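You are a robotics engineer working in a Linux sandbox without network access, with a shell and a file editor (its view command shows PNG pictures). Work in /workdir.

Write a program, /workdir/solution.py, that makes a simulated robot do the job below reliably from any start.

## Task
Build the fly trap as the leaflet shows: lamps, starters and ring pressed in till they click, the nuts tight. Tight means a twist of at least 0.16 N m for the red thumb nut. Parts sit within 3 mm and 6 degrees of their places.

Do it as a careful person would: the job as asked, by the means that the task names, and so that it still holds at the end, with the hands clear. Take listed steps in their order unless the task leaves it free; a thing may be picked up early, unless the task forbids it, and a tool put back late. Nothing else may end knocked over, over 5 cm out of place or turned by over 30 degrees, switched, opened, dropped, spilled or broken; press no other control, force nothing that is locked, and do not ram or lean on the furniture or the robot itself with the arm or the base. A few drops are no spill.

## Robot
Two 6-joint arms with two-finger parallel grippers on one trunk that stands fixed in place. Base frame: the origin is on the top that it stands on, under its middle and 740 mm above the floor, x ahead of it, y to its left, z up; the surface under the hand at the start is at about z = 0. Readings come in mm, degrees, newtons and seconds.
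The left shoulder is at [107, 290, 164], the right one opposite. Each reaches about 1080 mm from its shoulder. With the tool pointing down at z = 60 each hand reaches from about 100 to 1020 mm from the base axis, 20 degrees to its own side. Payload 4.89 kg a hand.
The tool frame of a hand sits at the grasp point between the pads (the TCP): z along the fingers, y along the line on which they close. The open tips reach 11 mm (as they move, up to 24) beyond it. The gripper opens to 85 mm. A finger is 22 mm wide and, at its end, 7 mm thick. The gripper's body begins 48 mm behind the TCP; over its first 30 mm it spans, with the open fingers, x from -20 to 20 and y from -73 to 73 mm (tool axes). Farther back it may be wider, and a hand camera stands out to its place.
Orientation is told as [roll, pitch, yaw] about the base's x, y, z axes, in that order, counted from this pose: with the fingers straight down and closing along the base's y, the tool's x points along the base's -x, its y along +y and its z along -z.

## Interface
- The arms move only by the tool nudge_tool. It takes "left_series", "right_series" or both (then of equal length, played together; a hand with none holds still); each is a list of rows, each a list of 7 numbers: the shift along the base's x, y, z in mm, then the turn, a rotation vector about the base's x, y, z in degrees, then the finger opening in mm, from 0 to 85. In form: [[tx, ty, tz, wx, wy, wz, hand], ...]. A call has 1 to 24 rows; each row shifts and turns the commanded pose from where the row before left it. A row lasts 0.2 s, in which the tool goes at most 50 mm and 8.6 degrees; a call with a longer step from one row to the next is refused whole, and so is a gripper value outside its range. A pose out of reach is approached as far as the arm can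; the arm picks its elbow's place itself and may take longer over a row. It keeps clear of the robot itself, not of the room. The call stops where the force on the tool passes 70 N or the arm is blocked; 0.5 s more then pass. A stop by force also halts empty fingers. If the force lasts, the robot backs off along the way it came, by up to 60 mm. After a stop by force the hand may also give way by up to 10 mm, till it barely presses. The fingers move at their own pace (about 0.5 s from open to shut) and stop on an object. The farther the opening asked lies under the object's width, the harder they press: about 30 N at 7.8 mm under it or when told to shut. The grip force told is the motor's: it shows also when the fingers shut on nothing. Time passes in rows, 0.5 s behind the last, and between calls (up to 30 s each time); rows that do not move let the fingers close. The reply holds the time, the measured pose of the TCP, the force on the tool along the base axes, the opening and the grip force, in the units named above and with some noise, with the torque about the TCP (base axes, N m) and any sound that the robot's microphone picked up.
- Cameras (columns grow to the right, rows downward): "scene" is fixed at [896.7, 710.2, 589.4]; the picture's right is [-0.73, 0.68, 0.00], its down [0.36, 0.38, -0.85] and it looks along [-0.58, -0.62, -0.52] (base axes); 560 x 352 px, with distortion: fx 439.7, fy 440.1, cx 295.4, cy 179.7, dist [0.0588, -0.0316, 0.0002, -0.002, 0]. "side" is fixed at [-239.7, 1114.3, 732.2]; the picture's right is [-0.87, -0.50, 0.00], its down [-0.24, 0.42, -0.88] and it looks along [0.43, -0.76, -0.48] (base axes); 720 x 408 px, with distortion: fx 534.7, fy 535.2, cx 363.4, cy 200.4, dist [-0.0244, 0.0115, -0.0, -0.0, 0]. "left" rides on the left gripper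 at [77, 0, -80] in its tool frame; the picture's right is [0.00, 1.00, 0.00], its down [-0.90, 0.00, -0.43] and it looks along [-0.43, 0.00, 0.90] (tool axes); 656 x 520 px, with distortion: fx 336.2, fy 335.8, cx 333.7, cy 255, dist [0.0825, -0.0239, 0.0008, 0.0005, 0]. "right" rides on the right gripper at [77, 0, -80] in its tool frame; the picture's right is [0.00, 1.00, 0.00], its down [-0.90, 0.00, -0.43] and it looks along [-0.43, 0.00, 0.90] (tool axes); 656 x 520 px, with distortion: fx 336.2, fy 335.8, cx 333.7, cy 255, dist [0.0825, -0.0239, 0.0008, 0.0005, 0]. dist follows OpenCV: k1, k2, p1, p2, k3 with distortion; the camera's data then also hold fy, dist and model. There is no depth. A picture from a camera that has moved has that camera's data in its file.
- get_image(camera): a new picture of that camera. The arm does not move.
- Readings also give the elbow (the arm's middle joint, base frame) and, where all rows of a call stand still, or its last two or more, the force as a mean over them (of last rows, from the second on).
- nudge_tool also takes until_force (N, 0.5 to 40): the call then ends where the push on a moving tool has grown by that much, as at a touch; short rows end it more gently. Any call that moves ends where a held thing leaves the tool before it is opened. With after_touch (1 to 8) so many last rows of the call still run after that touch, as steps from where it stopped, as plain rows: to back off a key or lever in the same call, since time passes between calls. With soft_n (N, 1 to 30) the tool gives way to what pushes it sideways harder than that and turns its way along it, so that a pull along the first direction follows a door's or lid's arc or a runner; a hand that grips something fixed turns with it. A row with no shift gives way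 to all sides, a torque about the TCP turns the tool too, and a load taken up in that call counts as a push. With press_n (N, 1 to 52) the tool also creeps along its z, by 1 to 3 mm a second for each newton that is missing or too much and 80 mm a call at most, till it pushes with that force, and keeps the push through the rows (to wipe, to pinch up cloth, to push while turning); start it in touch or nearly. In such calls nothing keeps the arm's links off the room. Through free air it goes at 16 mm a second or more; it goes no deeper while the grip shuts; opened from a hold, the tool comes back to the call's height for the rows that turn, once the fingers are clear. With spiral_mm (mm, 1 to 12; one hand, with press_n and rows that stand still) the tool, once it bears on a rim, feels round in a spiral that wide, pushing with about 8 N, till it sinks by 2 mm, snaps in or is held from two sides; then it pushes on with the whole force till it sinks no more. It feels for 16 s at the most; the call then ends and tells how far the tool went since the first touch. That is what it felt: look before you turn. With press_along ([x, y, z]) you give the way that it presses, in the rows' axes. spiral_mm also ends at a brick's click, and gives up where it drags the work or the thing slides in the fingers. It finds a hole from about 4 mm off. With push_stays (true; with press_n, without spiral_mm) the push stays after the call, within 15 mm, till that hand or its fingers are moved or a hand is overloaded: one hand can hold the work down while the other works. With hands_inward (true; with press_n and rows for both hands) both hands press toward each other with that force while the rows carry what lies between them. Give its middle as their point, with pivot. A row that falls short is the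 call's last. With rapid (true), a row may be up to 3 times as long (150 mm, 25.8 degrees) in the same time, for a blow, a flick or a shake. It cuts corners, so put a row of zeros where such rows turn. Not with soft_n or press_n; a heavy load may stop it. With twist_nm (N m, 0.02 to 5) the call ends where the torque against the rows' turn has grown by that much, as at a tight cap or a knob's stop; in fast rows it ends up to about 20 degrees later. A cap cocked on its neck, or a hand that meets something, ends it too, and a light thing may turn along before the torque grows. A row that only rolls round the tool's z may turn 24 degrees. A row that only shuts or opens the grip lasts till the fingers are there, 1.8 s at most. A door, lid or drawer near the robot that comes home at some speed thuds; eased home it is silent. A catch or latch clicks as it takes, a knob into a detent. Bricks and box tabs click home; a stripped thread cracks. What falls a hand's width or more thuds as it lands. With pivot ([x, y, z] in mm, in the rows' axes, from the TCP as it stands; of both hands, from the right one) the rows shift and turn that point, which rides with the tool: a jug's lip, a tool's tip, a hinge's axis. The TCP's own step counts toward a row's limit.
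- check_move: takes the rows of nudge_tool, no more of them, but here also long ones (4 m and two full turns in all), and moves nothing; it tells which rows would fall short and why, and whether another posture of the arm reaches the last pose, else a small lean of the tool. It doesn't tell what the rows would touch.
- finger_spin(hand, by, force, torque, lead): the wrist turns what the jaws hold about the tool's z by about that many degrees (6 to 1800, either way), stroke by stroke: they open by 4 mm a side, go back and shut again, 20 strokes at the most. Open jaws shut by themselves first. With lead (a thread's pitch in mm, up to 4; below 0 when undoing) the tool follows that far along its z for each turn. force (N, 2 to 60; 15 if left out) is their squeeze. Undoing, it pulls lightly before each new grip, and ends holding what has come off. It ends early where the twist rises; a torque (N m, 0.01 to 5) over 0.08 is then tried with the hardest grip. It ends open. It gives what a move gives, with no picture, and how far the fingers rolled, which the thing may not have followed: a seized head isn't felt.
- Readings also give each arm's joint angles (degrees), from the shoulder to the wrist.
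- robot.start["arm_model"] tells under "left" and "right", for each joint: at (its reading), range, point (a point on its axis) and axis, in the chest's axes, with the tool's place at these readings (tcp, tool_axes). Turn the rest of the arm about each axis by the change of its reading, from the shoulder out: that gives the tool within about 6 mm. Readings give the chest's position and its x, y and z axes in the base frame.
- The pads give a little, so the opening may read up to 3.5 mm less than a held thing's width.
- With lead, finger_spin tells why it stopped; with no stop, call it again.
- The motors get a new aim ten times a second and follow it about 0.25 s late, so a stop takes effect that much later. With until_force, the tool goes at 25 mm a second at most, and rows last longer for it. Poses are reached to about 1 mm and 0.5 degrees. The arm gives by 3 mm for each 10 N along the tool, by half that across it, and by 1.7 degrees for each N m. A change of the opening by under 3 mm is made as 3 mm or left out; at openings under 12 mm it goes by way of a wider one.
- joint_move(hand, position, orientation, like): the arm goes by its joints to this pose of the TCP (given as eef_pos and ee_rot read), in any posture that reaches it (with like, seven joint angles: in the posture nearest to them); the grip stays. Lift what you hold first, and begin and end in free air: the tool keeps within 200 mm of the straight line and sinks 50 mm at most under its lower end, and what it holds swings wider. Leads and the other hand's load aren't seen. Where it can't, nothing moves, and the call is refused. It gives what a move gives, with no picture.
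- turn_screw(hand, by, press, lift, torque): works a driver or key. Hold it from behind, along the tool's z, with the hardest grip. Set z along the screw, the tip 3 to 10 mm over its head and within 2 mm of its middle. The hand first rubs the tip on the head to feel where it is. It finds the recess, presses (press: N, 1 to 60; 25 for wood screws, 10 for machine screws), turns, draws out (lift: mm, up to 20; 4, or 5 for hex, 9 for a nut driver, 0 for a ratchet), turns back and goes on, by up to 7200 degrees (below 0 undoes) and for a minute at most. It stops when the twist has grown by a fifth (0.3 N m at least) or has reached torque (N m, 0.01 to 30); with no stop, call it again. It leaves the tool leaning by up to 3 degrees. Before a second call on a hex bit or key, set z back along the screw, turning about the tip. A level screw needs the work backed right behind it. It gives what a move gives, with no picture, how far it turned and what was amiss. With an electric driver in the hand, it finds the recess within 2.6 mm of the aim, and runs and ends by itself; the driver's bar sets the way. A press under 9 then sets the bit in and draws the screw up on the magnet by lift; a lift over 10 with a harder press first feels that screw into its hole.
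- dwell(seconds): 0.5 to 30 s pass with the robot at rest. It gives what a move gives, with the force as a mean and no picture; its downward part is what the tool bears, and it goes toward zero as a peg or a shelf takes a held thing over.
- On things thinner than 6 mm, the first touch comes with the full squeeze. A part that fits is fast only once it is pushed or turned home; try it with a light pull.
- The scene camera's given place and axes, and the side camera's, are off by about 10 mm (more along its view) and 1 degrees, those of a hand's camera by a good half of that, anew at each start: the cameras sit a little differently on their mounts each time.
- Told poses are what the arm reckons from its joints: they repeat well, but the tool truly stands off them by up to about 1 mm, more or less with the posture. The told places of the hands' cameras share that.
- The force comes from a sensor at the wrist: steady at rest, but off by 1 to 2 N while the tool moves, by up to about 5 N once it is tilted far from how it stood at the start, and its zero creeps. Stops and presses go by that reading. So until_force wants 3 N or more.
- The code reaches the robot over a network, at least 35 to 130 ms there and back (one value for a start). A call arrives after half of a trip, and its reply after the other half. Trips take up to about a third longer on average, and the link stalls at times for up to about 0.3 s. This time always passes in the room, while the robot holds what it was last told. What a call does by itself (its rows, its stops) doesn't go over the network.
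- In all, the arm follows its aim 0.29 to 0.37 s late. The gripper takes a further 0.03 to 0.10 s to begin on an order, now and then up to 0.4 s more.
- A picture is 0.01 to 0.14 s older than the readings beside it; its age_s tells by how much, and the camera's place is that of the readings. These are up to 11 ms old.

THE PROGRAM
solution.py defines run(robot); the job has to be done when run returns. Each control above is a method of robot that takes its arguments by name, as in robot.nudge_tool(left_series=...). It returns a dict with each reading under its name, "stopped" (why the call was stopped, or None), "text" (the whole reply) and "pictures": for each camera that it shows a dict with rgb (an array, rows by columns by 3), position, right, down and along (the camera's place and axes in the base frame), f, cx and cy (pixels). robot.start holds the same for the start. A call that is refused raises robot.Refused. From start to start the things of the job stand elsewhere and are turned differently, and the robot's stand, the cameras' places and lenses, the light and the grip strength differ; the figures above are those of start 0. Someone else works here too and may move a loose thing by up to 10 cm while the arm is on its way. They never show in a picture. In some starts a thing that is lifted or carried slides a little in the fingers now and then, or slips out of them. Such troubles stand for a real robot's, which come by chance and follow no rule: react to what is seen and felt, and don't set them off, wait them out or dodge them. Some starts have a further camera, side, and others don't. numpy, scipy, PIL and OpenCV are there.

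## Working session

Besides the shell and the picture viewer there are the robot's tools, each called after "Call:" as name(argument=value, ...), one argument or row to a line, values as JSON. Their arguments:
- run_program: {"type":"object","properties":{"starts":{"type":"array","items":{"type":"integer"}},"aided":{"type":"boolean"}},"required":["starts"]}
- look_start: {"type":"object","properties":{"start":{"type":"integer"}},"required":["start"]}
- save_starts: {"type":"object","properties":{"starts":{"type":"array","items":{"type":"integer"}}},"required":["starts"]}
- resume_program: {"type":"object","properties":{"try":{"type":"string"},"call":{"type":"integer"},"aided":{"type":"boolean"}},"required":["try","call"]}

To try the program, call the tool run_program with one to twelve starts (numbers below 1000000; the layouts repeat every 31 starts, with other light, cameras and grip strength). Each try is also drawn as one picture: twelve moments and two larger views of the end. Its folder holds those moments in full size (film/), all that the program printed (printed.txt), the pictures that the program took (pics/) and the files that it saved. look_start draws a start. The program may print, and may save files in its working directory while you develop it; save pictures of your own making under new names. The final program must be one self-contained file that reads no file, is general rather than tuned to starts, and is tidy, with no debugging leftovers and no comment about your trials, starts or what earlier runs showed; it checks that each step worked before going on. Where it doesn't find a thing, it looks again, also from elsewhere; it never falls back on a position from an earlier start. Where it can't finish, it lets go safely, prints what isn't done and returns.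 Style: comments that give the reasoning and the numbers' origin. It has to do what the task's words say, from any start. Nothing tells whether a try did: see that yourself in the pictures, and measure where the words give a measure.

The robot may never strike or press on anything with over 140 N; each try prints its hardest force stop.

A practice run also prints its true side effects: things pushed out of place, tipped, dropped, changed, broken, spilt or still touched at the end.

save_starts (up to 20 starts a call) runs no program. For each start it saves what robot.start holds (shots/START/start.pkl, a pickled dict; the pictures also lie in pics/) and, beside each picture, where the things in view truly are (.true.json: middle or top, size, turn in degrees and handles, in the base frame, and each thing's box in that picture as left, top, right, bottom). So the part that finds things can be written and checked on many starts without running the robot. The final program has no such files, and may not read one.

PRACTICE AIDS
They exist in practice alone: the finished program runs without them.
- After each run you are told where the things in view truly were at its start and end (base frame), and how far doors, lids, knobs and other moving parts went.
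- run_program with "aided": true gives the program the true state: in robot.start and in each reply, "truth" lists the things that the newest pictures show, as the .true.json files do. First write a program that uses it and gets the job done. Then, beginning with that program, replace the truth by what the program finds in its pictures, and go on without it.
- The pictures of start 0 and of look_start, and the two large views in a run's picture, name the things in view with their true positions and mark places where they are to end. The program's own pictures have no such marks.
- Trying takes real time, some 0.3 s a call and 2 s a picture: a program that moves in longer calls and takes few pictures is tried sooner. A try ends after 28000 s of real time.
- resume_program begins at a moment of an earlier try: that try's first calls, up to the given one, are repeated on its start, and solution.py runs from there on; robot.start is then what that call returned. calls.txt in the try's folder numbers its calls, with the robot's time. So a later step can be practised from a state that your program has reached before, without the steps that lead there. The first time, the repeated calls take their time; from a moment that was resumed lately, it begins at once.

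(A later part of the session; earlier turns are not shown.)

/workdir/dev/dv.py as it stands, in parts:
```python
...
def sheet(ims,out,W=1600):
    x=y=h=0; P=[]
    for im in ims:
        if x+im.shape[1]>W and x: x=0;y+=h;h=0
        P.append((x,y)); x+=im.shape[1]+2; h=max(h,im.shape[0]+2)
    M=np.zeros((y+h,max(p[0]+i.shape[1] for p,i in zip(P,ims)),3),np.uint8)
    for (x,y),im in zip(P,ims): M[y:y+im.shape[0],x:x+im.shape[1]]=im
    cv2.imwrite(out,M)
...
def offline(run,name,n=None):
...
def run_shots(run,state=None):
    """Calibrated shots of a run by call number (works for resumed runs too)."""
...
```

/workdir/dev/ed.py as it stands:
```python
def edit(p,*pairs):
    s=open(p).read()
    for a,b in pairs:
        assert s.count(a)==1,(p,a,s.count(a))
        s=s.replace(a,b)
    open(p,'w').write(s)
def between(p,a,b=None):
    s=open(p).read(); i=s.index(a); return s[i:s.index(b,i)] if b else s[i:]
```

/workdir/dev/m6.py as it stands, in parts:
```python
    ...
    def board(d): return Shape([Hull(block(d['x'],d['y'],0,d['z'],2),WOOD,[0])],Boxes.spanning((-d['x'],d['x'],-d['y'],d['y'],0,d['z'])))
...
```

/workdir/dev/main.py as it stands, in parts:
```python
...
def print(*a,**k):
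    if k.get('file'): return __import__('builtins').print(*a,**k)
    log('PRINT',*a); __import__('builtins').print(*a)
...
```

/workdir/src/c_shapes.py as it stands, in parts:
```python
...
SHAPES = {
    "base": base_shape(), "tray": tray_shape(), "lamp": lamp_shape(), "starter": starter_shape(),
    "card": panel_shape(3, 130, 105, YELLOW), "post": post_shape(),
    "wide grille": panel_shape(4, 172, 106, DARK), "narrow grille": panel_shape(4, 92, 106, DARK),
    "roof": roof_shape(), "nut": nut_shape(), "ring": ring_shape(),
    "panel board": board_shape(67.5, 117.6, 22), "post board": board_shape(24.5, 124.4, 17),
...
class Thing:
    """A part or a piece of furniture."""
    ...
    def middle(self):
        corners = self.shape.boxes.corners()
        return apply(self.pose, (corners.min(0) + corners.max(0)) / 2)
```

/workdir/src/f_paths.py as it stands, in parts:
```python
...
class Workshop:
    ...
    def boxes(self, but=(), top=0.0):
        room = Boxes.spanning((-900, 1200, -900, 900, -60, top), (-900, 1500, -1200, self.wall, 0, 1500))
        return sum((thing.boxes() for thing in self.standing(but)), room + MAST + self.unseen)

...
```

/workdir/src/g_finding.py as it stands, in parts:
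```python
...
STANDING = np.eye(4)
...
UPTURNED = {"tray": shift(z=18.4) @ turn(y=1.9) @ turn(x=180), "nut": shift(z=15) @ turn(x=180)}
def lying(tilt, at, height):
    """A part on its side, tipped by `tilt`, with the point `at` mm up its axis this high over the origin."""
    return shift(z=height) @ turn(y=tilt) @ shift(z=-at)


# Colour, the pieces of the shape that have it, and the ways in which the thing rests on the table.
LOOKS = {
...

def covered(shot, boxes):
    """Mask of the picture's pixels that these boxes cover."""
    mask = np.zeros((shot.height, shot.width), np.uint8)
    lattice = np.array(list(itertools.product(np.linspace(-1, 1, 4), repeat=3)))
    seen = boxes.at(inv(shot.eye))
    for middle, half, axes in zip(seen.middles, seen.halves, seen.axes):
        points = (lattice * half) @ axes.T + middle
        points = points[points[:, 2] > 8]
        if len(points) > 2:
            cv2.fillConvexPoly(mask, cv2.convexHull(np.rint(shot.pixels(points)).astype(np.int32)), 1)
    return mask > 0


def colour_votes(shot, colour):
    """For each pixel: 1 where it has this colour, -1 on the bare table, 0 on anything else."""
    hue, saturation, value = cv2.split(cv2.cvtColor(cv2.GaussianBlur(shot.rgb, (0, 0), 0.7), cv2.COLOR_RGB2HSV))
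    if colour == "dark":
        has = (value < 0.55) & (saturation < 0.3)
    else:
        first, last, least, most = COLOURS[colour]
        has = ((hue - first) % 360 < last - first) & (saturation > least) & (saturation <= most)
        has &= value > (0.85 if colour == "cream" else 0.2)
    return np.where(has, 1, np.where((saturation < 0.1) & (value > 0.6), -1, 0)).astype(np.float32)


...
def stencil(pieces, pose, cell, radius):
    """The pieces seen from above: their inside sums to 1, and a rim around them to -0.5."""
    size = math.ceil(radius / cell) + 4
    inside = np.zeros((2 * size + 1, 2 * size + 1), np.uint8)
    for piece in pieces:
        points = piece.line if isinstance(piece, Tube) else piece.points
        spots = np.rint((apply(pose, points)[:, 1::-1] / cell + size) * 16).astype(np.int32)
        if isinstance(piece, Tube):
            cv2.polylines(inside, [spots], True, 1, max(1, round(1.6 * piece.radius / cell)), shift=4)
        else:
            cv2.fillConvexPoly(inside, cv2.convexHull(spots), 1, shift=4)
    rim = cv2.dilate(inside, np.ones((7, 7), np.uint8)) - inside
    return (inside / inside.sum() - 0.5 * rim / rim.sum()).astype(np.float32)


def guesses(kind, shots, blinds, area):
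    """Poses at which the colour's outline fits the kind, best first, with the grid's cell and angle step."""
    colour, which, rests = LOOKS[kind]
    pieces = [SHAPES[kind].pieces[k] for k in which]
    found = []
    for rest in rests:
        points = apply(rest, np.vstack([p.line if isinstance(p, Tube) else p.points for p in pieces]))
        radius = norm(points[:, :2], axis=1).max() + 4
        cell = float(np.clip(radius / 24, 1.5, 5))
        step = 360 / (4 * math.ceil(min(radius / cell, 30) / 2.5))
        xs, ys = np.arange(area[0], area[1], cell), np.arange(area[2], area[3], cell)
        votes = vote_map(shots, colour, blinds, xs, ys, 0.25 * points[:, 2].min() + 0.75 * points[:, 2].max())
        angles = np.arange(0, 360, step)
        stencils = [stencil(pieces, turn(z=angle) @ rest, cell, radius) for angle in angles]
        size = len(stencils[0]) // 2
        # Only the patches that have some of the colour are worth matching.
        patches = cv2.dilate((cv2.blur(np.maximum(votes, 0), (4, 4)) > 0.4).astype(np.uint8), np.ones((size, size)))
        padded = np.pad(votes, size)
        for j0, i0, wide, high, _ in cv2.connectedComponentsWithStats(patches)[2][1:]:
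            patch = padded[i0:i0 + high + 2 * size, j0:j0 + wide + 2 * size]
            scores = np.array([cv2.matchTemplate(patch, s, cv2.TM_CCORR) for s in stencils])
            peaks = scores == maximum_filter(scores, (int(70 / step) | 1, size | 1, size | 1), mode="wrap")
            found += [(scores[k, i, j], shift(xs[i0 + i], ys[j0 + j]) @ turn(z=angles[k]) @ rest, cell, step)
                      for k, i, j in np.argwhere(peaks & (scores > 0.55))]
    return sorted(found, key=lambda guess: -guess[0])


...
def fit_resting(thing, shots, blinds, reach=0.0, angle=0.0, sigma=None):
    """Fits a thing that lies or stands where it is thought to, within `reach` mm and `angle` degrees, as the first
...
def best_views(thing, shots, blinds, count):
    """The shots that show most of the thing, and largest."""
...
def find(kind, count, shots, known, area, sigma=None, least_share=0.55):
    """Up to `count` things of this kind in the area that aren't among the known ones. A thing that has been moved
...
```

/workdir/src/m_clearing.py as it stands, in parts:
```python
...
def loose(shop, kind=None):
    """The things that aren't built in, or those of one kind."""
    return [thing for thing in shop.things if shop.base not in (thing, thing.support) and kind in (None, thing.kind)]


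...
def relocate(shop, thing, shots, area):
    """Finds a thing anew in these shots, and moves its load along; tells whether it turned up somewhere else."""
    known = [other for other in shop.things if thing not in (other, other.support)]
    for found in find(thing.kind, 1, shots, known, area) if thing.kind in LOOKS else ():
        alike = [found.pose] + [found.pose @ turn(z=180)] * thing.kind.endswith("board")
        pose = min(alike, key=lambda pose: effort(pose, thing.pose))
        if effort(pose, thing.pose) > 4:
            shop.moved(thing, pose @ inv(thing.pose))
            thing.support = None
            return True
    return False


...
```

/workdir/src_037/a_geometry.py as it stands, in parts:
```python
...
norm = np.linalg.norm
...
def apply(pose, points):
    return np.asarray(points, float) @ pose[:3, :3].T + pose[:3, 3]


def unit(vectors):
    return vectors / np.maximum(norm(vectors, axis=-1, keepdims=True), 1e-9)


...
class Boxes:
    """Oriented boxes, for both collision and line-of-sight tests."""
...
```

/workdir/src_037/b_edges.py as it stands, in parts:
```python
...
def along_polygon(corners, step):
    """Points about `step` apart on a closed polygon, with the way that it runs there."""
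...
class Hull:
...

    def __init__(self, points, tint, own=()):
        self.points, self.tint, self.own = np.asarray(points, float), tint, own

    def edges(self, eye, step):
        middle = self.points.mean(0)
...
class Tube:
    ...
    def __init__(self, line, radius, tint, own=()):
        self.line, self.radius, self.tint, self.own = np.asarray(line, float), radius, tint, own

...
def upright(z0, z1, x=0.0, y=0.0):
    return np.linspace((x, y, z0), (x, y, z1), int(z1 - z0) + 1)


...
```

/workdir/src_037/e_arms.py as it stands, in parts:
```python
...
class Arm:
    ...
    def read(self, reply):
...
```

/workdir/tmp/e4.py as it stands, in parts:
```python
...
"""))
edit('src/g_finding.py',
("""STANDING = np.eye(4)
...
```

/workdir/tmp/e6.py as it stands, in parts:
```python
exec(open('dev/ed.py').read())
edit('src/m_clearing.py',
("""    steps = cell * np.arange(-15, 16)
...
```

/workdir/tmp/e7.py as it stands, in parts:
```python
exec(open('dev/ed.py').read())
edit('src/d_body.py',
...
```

View /workdir/tmp/m.png

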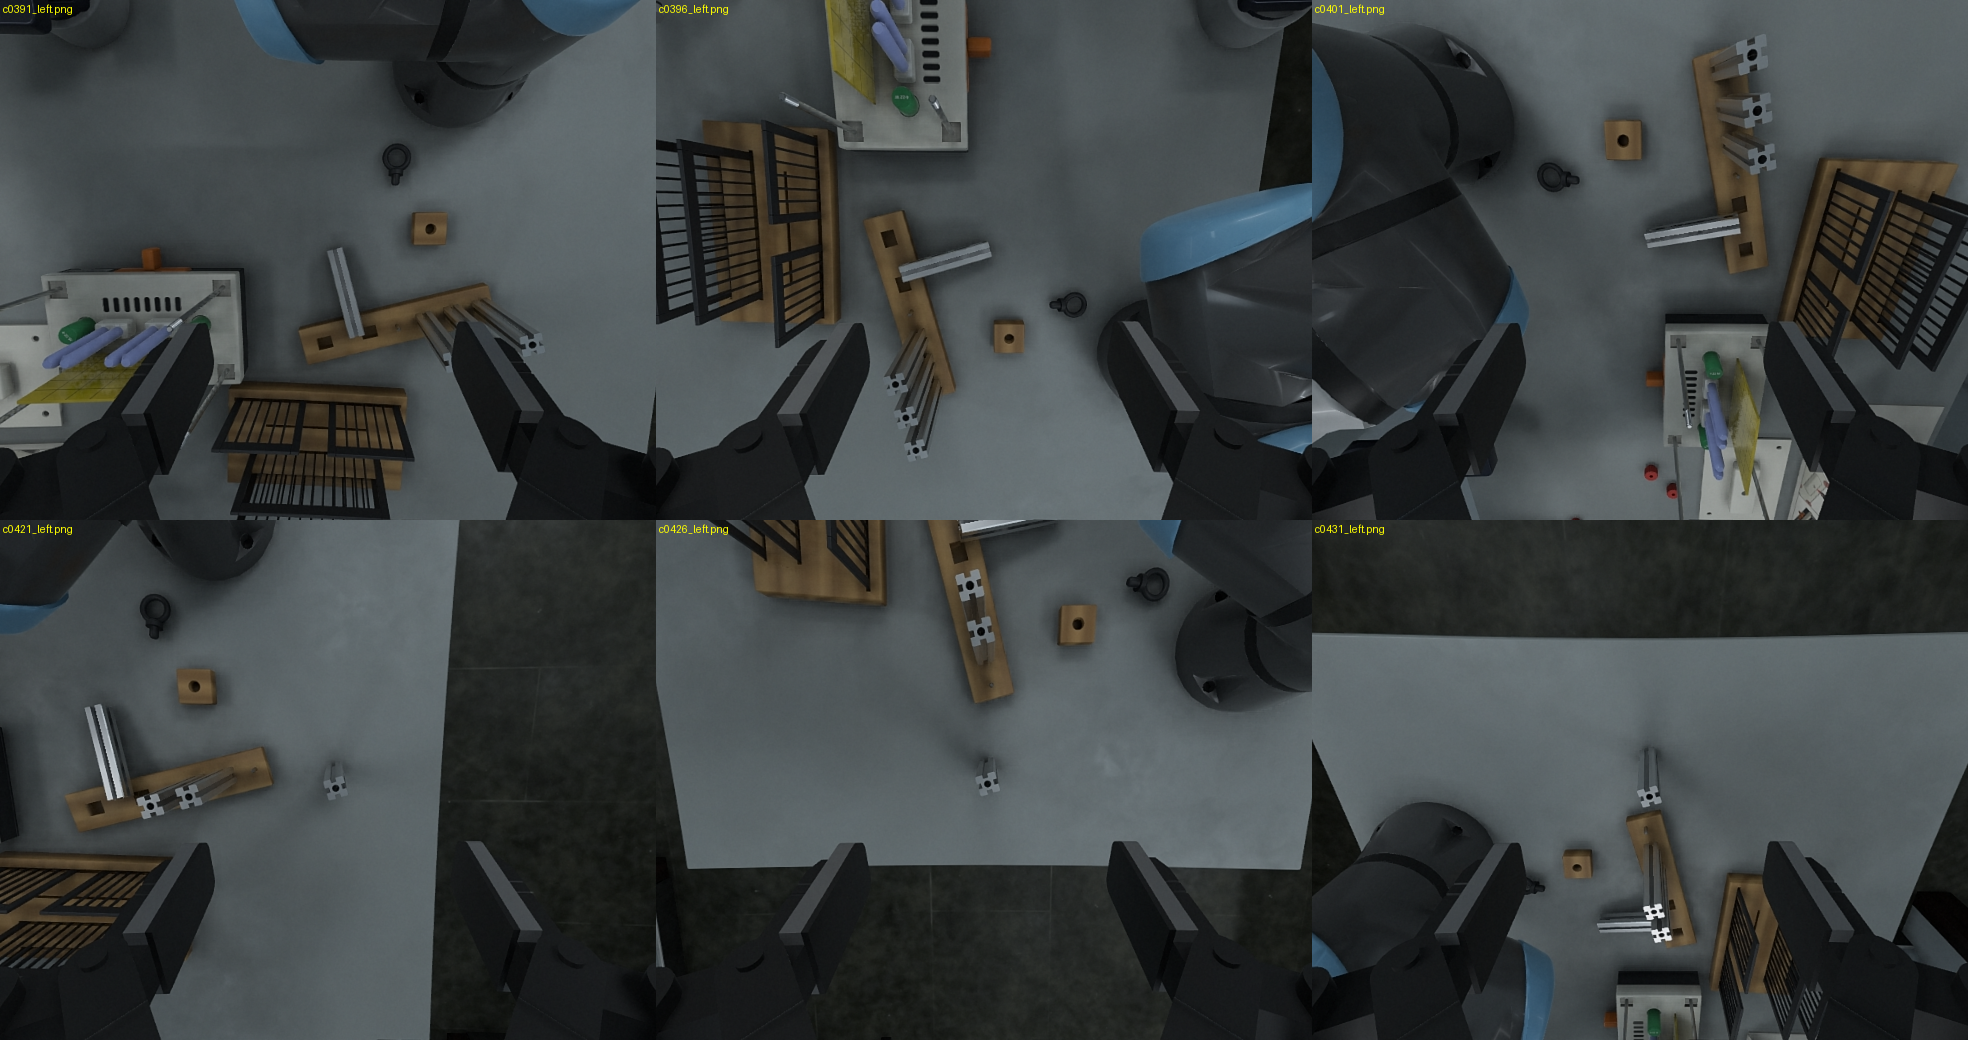

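```bash
cd /workdir && grep -n "LOOKS" src/*.py dev/*.py | grep -v "^src/g_" ; python - <<'E'
exec(open('dev/ed.py').read())
s=open('src/g_finding.py').read()
a=s.index("# Colour, the pieces of the shape"); b=s.index("def covered")
s=s[:a]+'''# Each way in which a thing may rest on the table, with the colour that it is known by and the pieces that have it.
# A dropped post may land on its foot, on its side, or with one end on a board.
LOOKS = [
    ("base", STANDING, "cream", [17]), ("roof", STANDING, "cream", [0]), ("easel", STANDING, "cream", [0]),
    *[(kind, STANDING, "wood", [0]) for kind in ("panel rack", "post rack", "panel board", "post board", "block")],
    ("tray", STANDING, "orange", [0, 1]), ("tray", UPTURNED["tray"], "orange", [0, 1]),
    ("nut", STANDING, "red", [0]), ("nut", lying(90, 7.5, 11.6), "red", [0]),
    ("starter", lying(90, 18, 10.5), "green", [0]), ("starter", STANDING, "green", [0]),
    ("lamp", lying(93, 64, 7.6), "blue", [2, 3]), ("ring", lying(101.5, 33, 5.8), "dark", [0, 1, 2]),
    ("post", STANDING, "dark", [1]), ("post", lying(90, 56, 10), "metal", [4]), ("post", lying(79, 56, 20), "metal", [4]),
]


'''+s[b:]
open('src/g_finding.py','w').write(s)
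edit('src/g_finding.py',
("""    if colour == "dark":
        has = (value < 0.55) & (saturation < 0.3)
""","""    if colour == "dark":
        has = (value < 0.55) & (saturation < 0.3)
    elif colour == "metal":    # grey like the table, but lighter or darker than all around it
        around = cv2.medianBlur(np.clip(100 * value, 1, 255).astype(np.uint8), 51) / 100
        has = (abs(value / around - 1) > 0.1) & (saturation < 0.3)
"""),
("""        points = piece.line if isinstance(piece, Tube) else piece.points
        spots = np.rint((apply(pose, points)""","""        spots = np.rint((apply(pose, piece.points)"""),
("""    colour, which, rests = LOOKS[kind]
    pieces = [SHAPES[kind].pieces[k] for k in which]
    found = []
    for rest in rests:
        points = apply(rest, np.vstack([p.line if isinstance(p, Tube) else p.points for p in pieces]))
""","""    found = []
    for _, rest, colour, which in (look for look in LOOKS if look[0] == kind):
        pieces = [SHAPES[kind].pieces[k] for k in which]
        points = apply(rest, np.vstack([piece.points for piece in pieces]))
"""))
edit('src/m_clearing.py',("""    for found in find(thing.kind, 1, shots, known, area) if thing.kind in LOOKS else ():""","""    for found in find(thing.kind, 1, shots, known, area):"""))
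E
sed -n 44,290p src/b_edges.py
```

```text
src/m_clearing.py:177:    for found in find(thing.kind, 1, shots, known, area) if thing.kind in LOOKS else ():
        normals = np.cross(tangents, unit(points - eye))
        keep = norm(normals, axis=1) > 0.35
        normals = unit(normals) * np.sign(((points - middle) * normals).sum(1))[:, None]
        return points[keep], tangents[keep], normals[keep]


class Tube:
    """Both outlines of a round bar or ring, given points on its middle line."""

    def __init__(self, line, radius, tint, own=()):
        self.line, self.radius, self.tint, self.own = np.asarray(line, float), radius, tint, own

    def edges(self, eye, step):
        tangents = unit(np.gradient(self.line, axis=0))
        normals = np.cross(tangents, unit(self.line - eye))
        keep = norm(normals, axis=1) > 0.2
        keep[np.arange(len(keep)) % max(1, round(step / norm(self.line[1] - self.line[0]))) > 0] = False
        line, tangents, normals = self.line[keep], tangents[keep], unit(normals[keep])
        normals = np.vstack([normals, -normals])
        return np.vstack([line, line]) + normals * self.radius, np.vstack([tangents, tangents]), normals


class Mark:
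    """A closed, flat outline on a face: a hole's rim or a print. It runs anticlockwise as seen from outside."""

    def __init__(self, corners, tint, own=()):
        self.corners, self.tint, self.own = np.asarray(corners, float), tint, own
        self.facing = unit(np.cross(self.corners, np.roll(self.corners, -1, 0)).sum(0))

    def edges(self, eye, step):
        points, tangents = along_polygon(self.corners, step)
        keep = unit(eye - points) @ self.facing > 0.2
        return points[keep], tangents[keep], np.cross(tangents, self.facing)[keep]


def circle(radius, z, x=0.0, y=0.0, count=24):
    angles = np.arange(count) * 2 * math.pi / count
    return np.c_[x + radius * np.cos(angles), y + radius * np.sin(angles), np.full(count, z)]


def rectangle(half_x, half_y, z, x=0.0, y=0.0, radius=0.0):
    arcs = circle(radius, z, count=12)[[[0, 1, 2, 3], [3, 4, 5, 6], [6, 7, 8, 9], [9, 10, 11, 0]]]
    signs = np.array([[1, 1, 0], [-1, 1, 0], [-1, -1, 0], [1, -1, 0]])
    points = arcs + (signs * [half_x - radius, half_y - radius, 0] + [x, y, 0])[:, None]
    return points.reshape(-1, 3) if radius else points[:, 0]


def block(half_x, half_y, z0, z1, radius=0.0, x=0.0, y=0.0):
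    """Corner points of a box whose edges are rounded by `radius`."""
    levels = [(z0, 1.0), (z0 + 0.3 * radius, 0.3), (z0 + radius, 0.0),
              (z1 - radius, 0.0), (z1 - 0.3 * radius, 0.3), (z1, 1.0)] if radius else [(z0, 0), (z1, 0)]
    return np.vstack([rectangle(half_x - k * radius, half_y - k * radius, z, x, y, radius * (1 - k))
                      for z, k in levels])


def lathe(*profile, x=0.0, y=0.0):
    """Points of a round body from (radius, z) pairs."""
    return np.vstack([circle(radius, z, x, y) for radius, z in profile])


def upright(z0, z1, x=0.0, y=0.0):
    return np.linspace((x, y, z0), (x, y, z1), int(z1 - z0) + 1)


class Shape:
    """What a thing looks like (pieces) and the room that it takes (boxes)."""

    def __init__(self, pieces, boxes):
        self.pieces, self.boxes = pieces, boxes

    def edges(self, eye, step):
        """Points, tangents, outward normals and tints of the edges that the shape itself leaves in view."""
        found = []
        for piece in self.pieces:
            points, tangents, normals = piece.edges(eye, step)
            others = self.boxes[[k for k in range(len(self.boxes)) if k not in piece.own]]
            # An outline that has more of the shape right behind it doesn't show the tint's contrast.
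            behind = 1.0 if isinstance(piece, Mark) else 9.0
            keep = ~others.hide(eye, points + 0.7 * normals, behind).any(0)
            found.append(np.c_[points, tangents, normals, np.tile(piece.tint, (len(points), 1))][keep])
        found = np.vstack(found)
        return found[:, :3], found[:, 3:6], found[:, 6:9], found[:, 9:]


class Shot:
    """A hand camera's picture, with colours scaled so that the grey table reads about 1, 1, 1."""

    def __init__(self, picture, eye, tool, opening):
        self.eye, self.tool, self.opening = eye, tool, opening
        self.lens = np.array([[picture["f"], 0, picture["cx"]],
                              [0, picture.get("fy", picture["f"]), picture["cy"]], [0, 0, 1.0]])
        self.distortion = np.array(picture.get("dist", np.zeros(5)), float)
        rgb = picture["rgb"].astype(np.float32)
        self.height, self.width = rgb.shape[:2]
        pixels = np.mgrid[:self.width:4, :self.height:4].reshape(2, -1).T
        some, spots = rgb[pixels[:, 1], pixels[:, 0]], self.on_level(pixels, 0)
        greyish = (some.min(1) > 0.62 * some.max(1)) & (some.min(1) > 40)
        # The floor is grey too, so the room between the arms and ahead of them is preferred, where there is table.
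        on_table = greyish & (abs(spots[:, :2] - (350, 0)) < (400, 550)).all(1)
        white = next((np.median(some[these], 0) for these in (on_table, greyish) if these.sum() > 400), 90)
        self.rgb = cv2.GaussianBlur(rgb / np.float32(white), (0, 0), 0.6)

    def pixels(self, seen):
        """Pixels of points given in the camera's frame (OpenCV's lens model)."""
        depth = np.maximum(seen[..., 2], 1e-3)
        # Beyond a slope of 1.5 a point is far outside the picture, where the polynomial folds back.
        x, y = np.clip(seen[..., 0] / depth, -1.5, 1.5), np.clip(seen[..., 1] / depth, -1.5, 1.5)
        k1, k2, p1, p2, k3 = self.distortion
        r2 = np.minimum(x * x + y * y, 2.0)
        radial = 1 + r2 * (k1 + r2 * (k2 + r2 * k3))
        u = x * radial + 2 * p1 * x * y + p2 * (r2 + 2 * x * x)
        v = y * radial + p1 * (r2 + 2 * y * y) + 2 * p2 * x * y
        return np.stack([u * self.lens[0, 0] + self.lens[0, 2], v * self.lens[1, 1] + self.lens[1, 2]], -1)

    def project(self, points):
        return self.pixels(apply(inv(self.eye), points))

    def rays(self, pixels):
        flat = cv2.undistortPoints(np.reshape(pixels, (-1, 1, 2)).astype(float), self.lens, self.distortion)
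        return np.c_[flat.reshape(-1, 2), np.ones(len(flat))] @ self.eye[:3, :3].T

    def on_level(self, pixels, z):
        rays = self.rays(pixels)
        return self.eye[:3, 3] + rays * (z - self.eye[2, 3]) / np.minimum(rays[:, 2:], -1e-3)

    def inside(self, pixels, border):
        return ((pixels > border) & (pixels < np.array([self.width, self.height]) - 1 - border)).all(-1)

    def colours(self, pixels):
        pixels = pixels.astype(np.float32)
        return cv2.remap(self.rgb, pixels[..., 0], pixels[..., 1], cv2.INTER_CUBIC, borderMode=cv2.BORDER_REPLICATE)


class Trace:
    """A shape's edge points in one shot, each with the edge strength found along its normal."""
    STEP = 0.5    # px between samples along a normal

    def __init__(self, shot, shape, place, blinds, values, reach):
        self.shot, self.place = shot, place
        seen_from = place(values)
        eye = inv(seen_from)[:3, 3]
        spacing = 3.0 * max(norm(shape.boxes.middles.mean(0) - eye), 80.0) / shot.lens[0, 0]
        points, tangents, normals, tints = shape.edges(eye, spacing)
        seen = apply(seen_from, points)
        pixels = shot.pixels(seen)
        keep = shot.inside(pixels, 4) & (seen[:, 2] > 20) & ~blinds.hide(np.zeros(3), seen).any(0)
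        self.points, self.start, tints = points[keep], pixels[keep], tints[keep]
        along = unit(self.pixels(values, tangents[keep] * 0.1) - self.start)
        outward = self.pixels(values, normals[keep] * 0.1) - self.start
        self.normals = unit(outward - along * (outward * along).sum(1, keepdims=True))
        self.offsets = np.arange(-reach, reach + 0.01, self.STEP)
        self.strength = np.zeros((len(self.points), len(self.offsets)))
        if len(self.points):
            wider = np.arange(-reach - 1, reach + 1.01, self.STEP)
            spots = self.start[:, None] + self.normals[:, None] * wider[:, None]
            colours = sum(shot.colours(spots + k * along[:, None]) for k in (-1, 0, 1)) / 3
            # In the shade the same edge has less contrast, so it counts up to twice.
            level = (colours * tints[:, None, :3]).sum(2) / np.clip(colours.max(2).max(1, keepdims=True), 0.5, 1)
            fall = level[:, :-4] + level[:, 1:-3] - level[:, 3:-1] - level[:, 4:]
            self.strength = np.where(tints[:, 3:] > 0, abs(fall), fall) / 2

    def pixels(self, values, offsets=0.0):
        return self.shot.pixels(apply(self.place(values), self.points + offsets))

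    def moved(self, values):
        """How far each point has moved along its normal since the trace was taken."""
        return ((self.pixels(values) - self.start) * self.normals).sum(1)

    def edges(self, spread):
        """Offset of the likeliest edge for each point, to a fraction of a pixel, and a weight of 0 to 1."""
        s = self.strength
        peaks = np.zeros(s.shape, bool)
        peaks[:, 1:-1] = (s[:, 1:-1] >= s[:, :-2]) & (s[:, 1:-1] > s[:, 2:])
        merit = np.where(peaks, clearness(s) * np.exp(-0.5 * (self.offsets / spread) ** 2), 0)
        best, rows = np.clip(merit.argmax(1), 1, s.shape[1] - 2), np.arange(len(s))
        before, top, after = s[rows, best - 1], s[rows, best], s[rows, best + 1]
        fraction = np.clip(0.5 * (before - after) / np.minimum(before - 2 * top + after, -1e-6), -0.5, 0.5)
        return self.offsets[best] + fraction * self.STEP, np.where(merit.max(1) > 0, clearness(top), 0)


def clearness(strength):
    """0 for grain (under 0.03 of the table's brightness), rising toward 1 for a plain edge."""
    above = np.maximum(strength - 0.03, 0)
    return above / (above + 0.08)


class Fit:
    """Moves shapes until their edges lie on those in the pictures.

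    A job is (shot, shape, place, blinds): place(values) is the shape's pose in the camera's frame, and blinds
    are the boxes, in that frame, that may hide it. `sigma` says how far each value may stray from 0.
    `sweep` maps a few values to (range, step) for a first exhaustive search, which steps over false edges.
    Of the `count` edge points in view, a `share` ends on an edge; `evidence` adds those up, less the others.
    """
    EDGE_NOISE = 1.0    # px; neighbouring points share their errors, so this is well above one point's scatter

    def __init__(self, jobs, sigma, sweep=None, start=None):
        self.jobs, self.sigma = jobs, np.array(sigma, float)
        self.values = np.zeros(len(sigma)) if start is None else np.array(start, float)
        self.count, self.share, self.shares, self.evidence = 0, 0.0, [0.0] * len(jobs), 0.0
        if sweep:
            self.search(sweep)
        for reach in (4.0, 3.0, 2.0, 2.0):
            self.refine(reach)

    def trace(self, reach):
        return [Trace(*job, self.values, reach) for job in self.jobs]

    def slopes(self, traces):
        here = np.concatenate([t.moved(self.values) for t in traces])
        nudged = [np.concatenate([t.moved(self.values + step) for t in traces])
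                  for step in 0.01 * np.eye(len(self.values))]
        return here, (np.array(nudged) - here).T / 0.01

    def search(self, sweep):
        slopes = self.slopes(self.trace(1.0))[1][:, list(sweep)]
        if not len(slopes):
            return
        widest = norm(slopes * [span for span, _ in sweep.values()], axis=1)
        reach = float(min(40, math.ceil(np.percentile(widest, 90)) + 2))
        merit = clearness(np.vstack([t.strength for t in self.trace(reach)])).astype(np.float32)
        merit = cv2.GaussianBlur(merit, (7, 1), 1.2)
        grid = np.array(list(itertools.product(*[np.linspace(-span, span, 2 * round(span / step) + 1)
                                                 for span, step in sweep.values()])))
        some = np.arange(0, len(merit), 1 + len(merit) // 300)
        columns = np.rint((grid @ slopes[some].T + reach) / Trace.STEP).astype(int)
        scores = merit[some, np.clip(columns, 0, merit.shape[1] - 1)].mean(1)
        scores -= 0.01 * ((grid / [span for span, _ in sweep.values()]) ** 2).sum(1)
        self.values[list(sweep)] += grid[scores.argmax()]

    def refine(self, reach):
        traces = self.trace(reach)
        found = [t.edges(reach / 1.5) for t in traces]
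        targets, weights = (np.concatenate(column) for column in zip(*found))
        self.count = len(targets)
        if self.count < 5:
            return
        for _ in range(3):
            here, slopes = self.slopes(traces)
            trust = weights / (1 + ((targets - here) / (reach / 4)) ** 2) ** 2 / self.EDGE_NOISE ** 2
            stiffness = slopes.T @ (slopes * trust[:, None]) + np.diag(self.sigma ** -2.0)
            self.values += np.linalg.solve(stiffness, slopes.T @ (trust * (targets - here))
                                           - self.values / self.sigma ** 2)
        matched = [(abs(at - t.moved(self.values)) < 1.0) & (weight > 0.25) for t, (at, weight) in zip(traces, found)]
        self.shares = [m.mean() if len(m) else 0.0 for m in matched]
        self.share = np.concatenate(matched).mean()
        self.evidence = (weights * np.concatenate(matched) - 0.25).sum()
```

```bash
cd /workdir && python - <<'E'
exec(open('dev/ed.py').read())
edit('src/b_edges.py',
("""    def __init__(self, line, radius, tint, own=()):
        self.line, self.radius, self.tint, self.own = np.asarray(line, float), radius, tint, own
""","""    def __init__(self, points, radius, tint, own=()):
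        self.points, self.radius, self.tint, self.own = np.asarray(points, float), radius, tint, own
"""),
("""        tangents = unit(np.gradient(self.line, axis=0))
        normals = np.cross(tangents, unit(self.line - eye))
        keep = norm(normals, axis=1) > 0.2
        keep[np.arange(len(keep)) % max(1, round(step / norm(self.line[1] - self.line[0]))) > 0] = False
        line, tangents, normals = self.line[keep], tangents[keep], unit(normals[keep])
""","""        tangents = unit(np.gradient(self.points, axis=0))
        normals = np.cross(tangents, unit(self.points - eye))
        keep = norm(normals, axis=1) > 0.2
        keep[np.arange(len(keep)) % max(1, round(step / norm(self.points[1] - self.points[0]))) > 0] = False
        line, tangents, normals = self.points[keep], tangents[keep], unit(normals[keep])
"""),
("""    def __init__(self, corners, tint, own=()):
        self.corners, self.tint, self.own = np.asarray(corners, float), tint, own
        self.facing = unit(np.cross(self.corners, np.roll(self.corners, -1, 0)).sum(0))
""","""    def __init__(self, points, tint, own=()):
        self.points, self.tint, self.own = np.asarray(points, float), tint, own
        self.facing = unit(np.cross(self.points, np.roll(self.points, -1, 0)).sum(0))
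"""),
("along_polygon(self.corners, step)","along_polygon(self.points, step)"))
E
grep -n "upright(" src/*.py | head; cat > tmp/p1.py <<'E'
exec(open('/workdir/dev/dv.py').read())
import time
shop=offline('040_start46','made'); S=run_shots('040_start46')
posts=loose(shop,'post')
for t,ns in ((posts[0],(391,396,401)),(posts[3],(421,426,431))):
    known=[o for o in shop.things if t not in (o,o.support)]
    x,y=t.middle()[:2]; print(t.middle())
    for sub in ([ns[0]],[ns[1]],[ns[2]],ns[:2],ns):
        shots=[S[n] for n in sub]; area=(x-200,x+200,y-200,y+200)
        blinds=sum((o.boxes() for o in known),Boxes()); t0=time.time()
        G=guesses('post',shots,blinds,area)
        print(sub,len(G),round(time.time()-t0,1))
        for sc,pose,cell,step in G[:5]:
            th=Thing('post',pose); v=best_views(th,shots,blinds,2)
            if not v: continue
            f=fit_resting(th,v,blinds,3*cell,step); print('    ',round(sc,2),th.middle(),th.pose[2,2].round(2),round(f.share,2),f.count,round(f.evidence))
        print('  ->',[(f.middle(),f.pose[:3,2]) for f in find('post',1,shots,known,area)])
E
timeout 300 python tmp/p1.py
```

```text
src/b_edges.py:104:def upright(z0, z1, x=0.0, y=0.0):
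src/i_holds.py:79:def is_upright(thing):
src/i_holds.py:128:    if is_upright(thing):
src/j_picking.py:78:    ways = [Thing(thing.kind, thing.pose @ flip) for flip in (STANDING, over if is_upright(thing) else inv(over))]
src/n_job.py:29:    if is_upright(thing):
[280.92 278.14  56.46]
[391] 106 0.1
     0.93 [84.13 94.17 56.  ] 1.0 0.05 113 -26
     0.93 [83.4  91.79 56.  ] 1.0 0.04 112 -26
     0.93 [84.2  94.25 56.  ] 1.0 0.05 113 -26
     0.93 [83.4  91.79 56.  ] 1.0 0.04 112 -26
     0.93 [84.2  94.25 56.  ] 1.0 0.05 113 -26
  -> []
[396] 108 0.1
     0.93 [341.89 267.84  56.  ] 1.0 0.27 63 -3
     0.93 [341.88 267.84  56.  ] 1.0 0.27 63 -3
     0.93 [341.89 267.84  56.  ] 1.0 0.27 63 -3
     0.93 [341.88 267.84  56.  ] 1.0 0.27 63 -3
     0.93 [341.8  267.82  56.  ] 1.0 0.29 63 -3
  -> []
[401] 132 0.1
     1.03 [288.44 329.11  56.  ] 1.0 0.32 76 -3
     1.03 [294.26 330.22  56.  ] 1.0 0.29 66 -2
     1.03 [289.3  329.31  56.  ] 1.0 0.25 75 -5
     1.03 [289.96 329.5   56.  ] 1.0 0.27 70 -7
     1.03 [288.49 329.16  56.  ] 1.0 0.31 75 -3
  -> []
(391, 396) 90 0.2
     0.92 [343.97 268.41  56.  ] 1.0 0.22 138 -16
     0.92 [341.64 269.76  56.  ] 1.0 0.14 137 -21
     0.92 [343.87 268.39  56.  ] 1.0 0.2 138 -17
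     0.92 [341.72 269.99  56.  ] 1.0 0.16 136 -20
     0.92 [343.83 268.39  56.  ] 1.0 0.21 137 -15
  -> []
(391, 396, 401) 114 0.2
     0.96 [348.12 315.    55.99] 1.0 0.19 185 -23
     0.96 [350.61 319.22  56.01] 1.0 0.24 184 -18
     0.96 [349.01 317.03  55.98] 1.0 0.27 176 -14
     0.96 [349.09 317.32  56.01] 1.0 0.25 175 -15
     0.96 [346.54 318.7   56.  ] 1.0 0.25 181 -18
  -> []
[354.39 562.01  56.4 ]
[421] 992 0.1
     0.95 [161.45 669.74  56.  ] 1.0 0.04 120 -26
     0.95 [162.29 668.68  56.  ] 1.0 0.05 119 -26
     0.95 [164.36 673.09  56.  ] 1.0 0.07 120 -24
     0.95 [163.81 669.    56.  ] 1.0 0.03 120 -27
     0.95 [160.14 668.81  56.  ] 1.0 0.05 120 -26
  -> []
[426] 620 0.1
     0.9 [548.91 651.33  56.  ] 1.0 0.1 63 -12
     0.9 [548.12 649.7   56.  ] 1.0 0.05 66 -14
     0.9 [549.94 649.46  56.  ] 1.0 0.04 69 -15
     0.9 [548.   652.64  56.  ] 1.0 0.03 58 -13
     0.9 [549.63 651.4   56.  ] 1.0 0.05 65 -14
  -> []
[431] 698 0.1
     1.09 [347.86 412.87  56.  ] 1.0 0.32 57 -2
     1.09 [347.64 411.95  56.  ] 1.0 0.28 57 -3
     1.09 [347.59 412.1   56.  ] 1.0 0.28 57 -3
     1.09 [347.56 412.85  56.  ] 1.0 0.32 57 -2
     1.09 [347.78 412.91  56.  ] 1.0 0.32 57 -2
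  -> []
(421, 426) 1108 0.2
     0.95 [161.45 669.74  56.  ] 1.0 0.04 120 -26
     0.95 [162.29 668.68  56.  ] 1.0 0.05 119 -26
     0.95 [164.36 673.09  56.  ] 1.0 0.07 120 -24
     0.95 [163.81 669.    56.  ] 1.0 0.03 120 -27
     0.95 [160.14 668.81  56.  ] 1.0 0.05 120 -26
  -> []
(421, 426, 431) 684 0.2
     0.83 [548.09 710.02  56.  ] 1.0 0.06 211 -44
     0.83 [552.77 715.45  56.  ] 1.0 0.08 199 -40
     0.83 [548.3  709.9   55.98] 1.0 0.08 212 -42
     0.83 [553.23 715.24  56.01] 1.0 0.1 199 -37
     0.83 [549.04 710.1   56.  ] 1.0 0.09 213 -39
  -> []
```

```bash
cd /workdir && python - <<'E'
exec(open('dev/ed.py').read())
edit('src/b_edges.py',("""def upright(z0, z1, x=0.0, y=0.0):
    return np.linspace((x, y, z0), (x, y, z1), int(z1 - z0) + 1)


""",""))
edit('src/g_finding.py',
("""    elif colour == "metal":""","""    elif colour == "bore":    # a small black spot in a light face
        has = cv2.morphologyEx(value, cv2.MORPH_BLACKHAT, np.ones((15, 15))) > 0.55
    elif colour == "metal":"""),
('''("post", STANDING, "dark", [1])''','''("post", STANDING, "bore", [1])'''))
E
sed -i 's/for sc,pose,cell,step in G\[:5\]:/G=[g for g in G if g[1][2,2]>0.9][:40:8]+[g for g in G if g[1][2,2]<0.9][:5]\n        for sc,pose,cell,step in G:/' tmp/p1.py; timeout 300 python tmp/p1.py
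cat > tmp/p2.py <<'E'
exec(open('/workdir/dev/dv.py').read())
S=run_shots('040_start46'); ims=[]
for n in (391,396,426):
    for c in ('metal','bore'): ims.append(cv2.cvtColor(((colour_votes(S[n],c)+1)*127*(1-0.5*covered(S[n],S[n].robot))).astype(np.uint8),cv2.COLOR_GRAY2BGR))
sheet(ims[::2]+ims[1::2],'tmp/m.png',2000)
E
python tmp/p2.py
```

```text
[280.92 278.14  56.46]
[391] 26 0.1
     0.7 [364.   467.87  56.  ] 1.0 0.62 56 13
     0.79 [353.73 163.61  10.  ] 0.0 0.05 44 -10
     0.79 [356.21 163.83  10.  ] -0.0 0.05 74 -17
     0.78 [305.71 122.56  10.  ] -0.0 0.16 45 -9
     0.78 [305.63 122.49  10.  ] 0.0 0.18 45 -8
     0.75 [302.1  123.01  20.  ] 0.19 0.1 88 -19
  -> []
[396] 44 0.1
     0.84 [357.77 465.47  56.  ] 1.0 0.62 68 16
     0.74 [353.52 451.74  56.  ] 1.0 0.58 65 13
     0.69 [358.64 474.53  56.  ] 1.0 0.63 75 19
     0.85 [355.71 163.24  10.  ] 0.0 0.03 38 -9
     0.85 [355.75 159.77  10.  ] -0.0 0.16 38 -8
     0.77 [355.58 163.42  20.  ] 0.19 0.08 40 -9
     0.77 [358.16 170.09  20.  ] 0.19 0.26 107 -3
     0.76 [311.01 128.4   20.  ] 0.19 0.02 82 -20
  -> []
[401] 28 0.1
     0.76 [357.63 463.03  56.02] 1.0 0.8 60 22
     0.81 [304.76 130.73  10.  ] 0.0 0.1 80 -17
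     0.81 [304.3  130.77  10.  ] -0.0 0.09 79 -17
     0.78 [304.23 130.62  20.  ] 0.19 0.2 81 -14
     0.78 [303.39 139.82  20.  ] 0.19 0.1 88 -17
     0.74 [332.78 277.51  10.  ] 0.0 0.27 71 -5
  -> []
(391, 396) 26 0.2
     0.76 [353.52 451.74  56.  ] 1.0 0.58 65 13
     0.86 [355.72 159.77  10.  ] -0.0 0.14 78 -16
     0.86 [355.76 159.76  10.  ] 0.0 0.16 79 -16
     0.79 [352.83 169.9   20.  ] 0.19 0.3 115 1
     0.79 [351.76 169.96  20.  ] 0.19 0.19 199 -19
     0.78 [303.52 128.94  20.  ] 0.19 0.04 175 -41
  -> []
(391, 396, 401) 26 0.2
     0.6 [353.54 448.83  56.01] 1.0 0.45 119 9
     0.85 [353.82 163.55  10.  ] 0.0 0.02 89 -22
     0.85 [353.74 163.5   10.  ] -0.0 0.05 87 -20
     0.77 [303.29 130.28  20.  ] 0.19 0.05 175 -41
     0.77 [295.88 130.95  19.99] 0.19 0.17 111 -14
     0.76 [308.1  121.68  10.  ] -0.0 0.1 84 -18
  -> []
[354.39 562.01  56.4 ]
[421] 16 0.1
     0.7 [357.18 562.34  56.  ] 1.0 0.89 62 24
     0.62 [376.69 433.34  10.  ] 0.0 0.44 27 -1
     0.62 [375.72 439.08  10.  ] -0.0 0.35 31 -2
     0.62 [372.8  436.45  20.  ] 0.19 0.41 73 -1
     0.62 [372.46 437.84  20.  ] 0.19 0.67 30 5
     0.58 [219.85 708.47  10.  ] -0.0 0.39 71 7
  -> [(array([357.18, 562.34,  56.  ]), array([0., 0., 1.]))]
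[426] 28 0.1
     0.72 [357.23 562.51  56.  ] 1.0 0.89 64 26
     0.72 [357.24 562.51  56.  ] 1.0 0.9 62 26
     0.67 [436.99 708.53  10.  ] -0.0 0.39 70 6
     0.67 [436.92 708.53  10.  ] -0.0 0.39 70 6
     0.65 [387.65 412.25  10.  ] 0.0 0.63 35 -1
     0.65 [387.62 412.14  10.  ] -0.0 0.63 35 -1
     0.63 [377.62 431.    20.  ] 0.19 0.32 88 -8
  -> [(array([357.24, 562.51,  56.  ]), array([-0., -0.,  1.]))]
[431] 26 0.1
     0.82 [358.46 396.65  56.  ] 1.0 0.31 42 -1
     0.68 [356.92 562.11  55.98] 1.0 0.84 128 44
     0.63 [377.89 469.59  10.  ] 0.0 0.44 106 1
     0.63 [378.08 469.94  10.  ] -0.0 0.46 106 2
     0.62 [377.25 466.91  20.  ] 0.19 0.45 107 2
     0.62 [369.93 467.82  20.  ] 0.19 0.34 90 -1
     0.6 [398.89 424.55  10.  ] 0.0 0.32 94 -5
  -> [(array([356.92, 562.11,  55.98]), array([0., 0., 1.]))]
(421, 426) 12 0.1
     0.71 [357.22 562.49  56.01] 1.0 0.88 126 50
     0.65 [375.02 433.79  19.99] 0.19 0.36 160 -6
     0.65 [374.65 435.51  20.  ] 0.19 0.56 52 5
     0.64 [385.48 420.55  10.  ] -0.0 0.32 80 -10
     0.64 [385.57 420.35  10.  ] -0.0 0.35 80 -9
  -> [(array([357.23, 562.49,  56.01]), array([-0.,  0.,  1.]))]
(421, 426, 431) 20 0.2
     0.7 [357.22 562.49  56.01] 1.0 0.88 126 50
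     0.57 [355.8  397.22  55.99] 1.0 0.28 112 -9
     0.64 [385.48 420.55  10.  ] -0.0 0.32 80 -10
     0.64 [385.57 420.35  10.  ] -0.0 0.35 80 -9
     0.63 [379.65 432.93  19.99] 0.19 0.29 180 -22
     0.63 [378.11 436.27  19.99] 0.19 0.37 153 -8
  -> [(array([357.23, 562.49,  56.01]), array([-0.,  0.,  1.]))]
```

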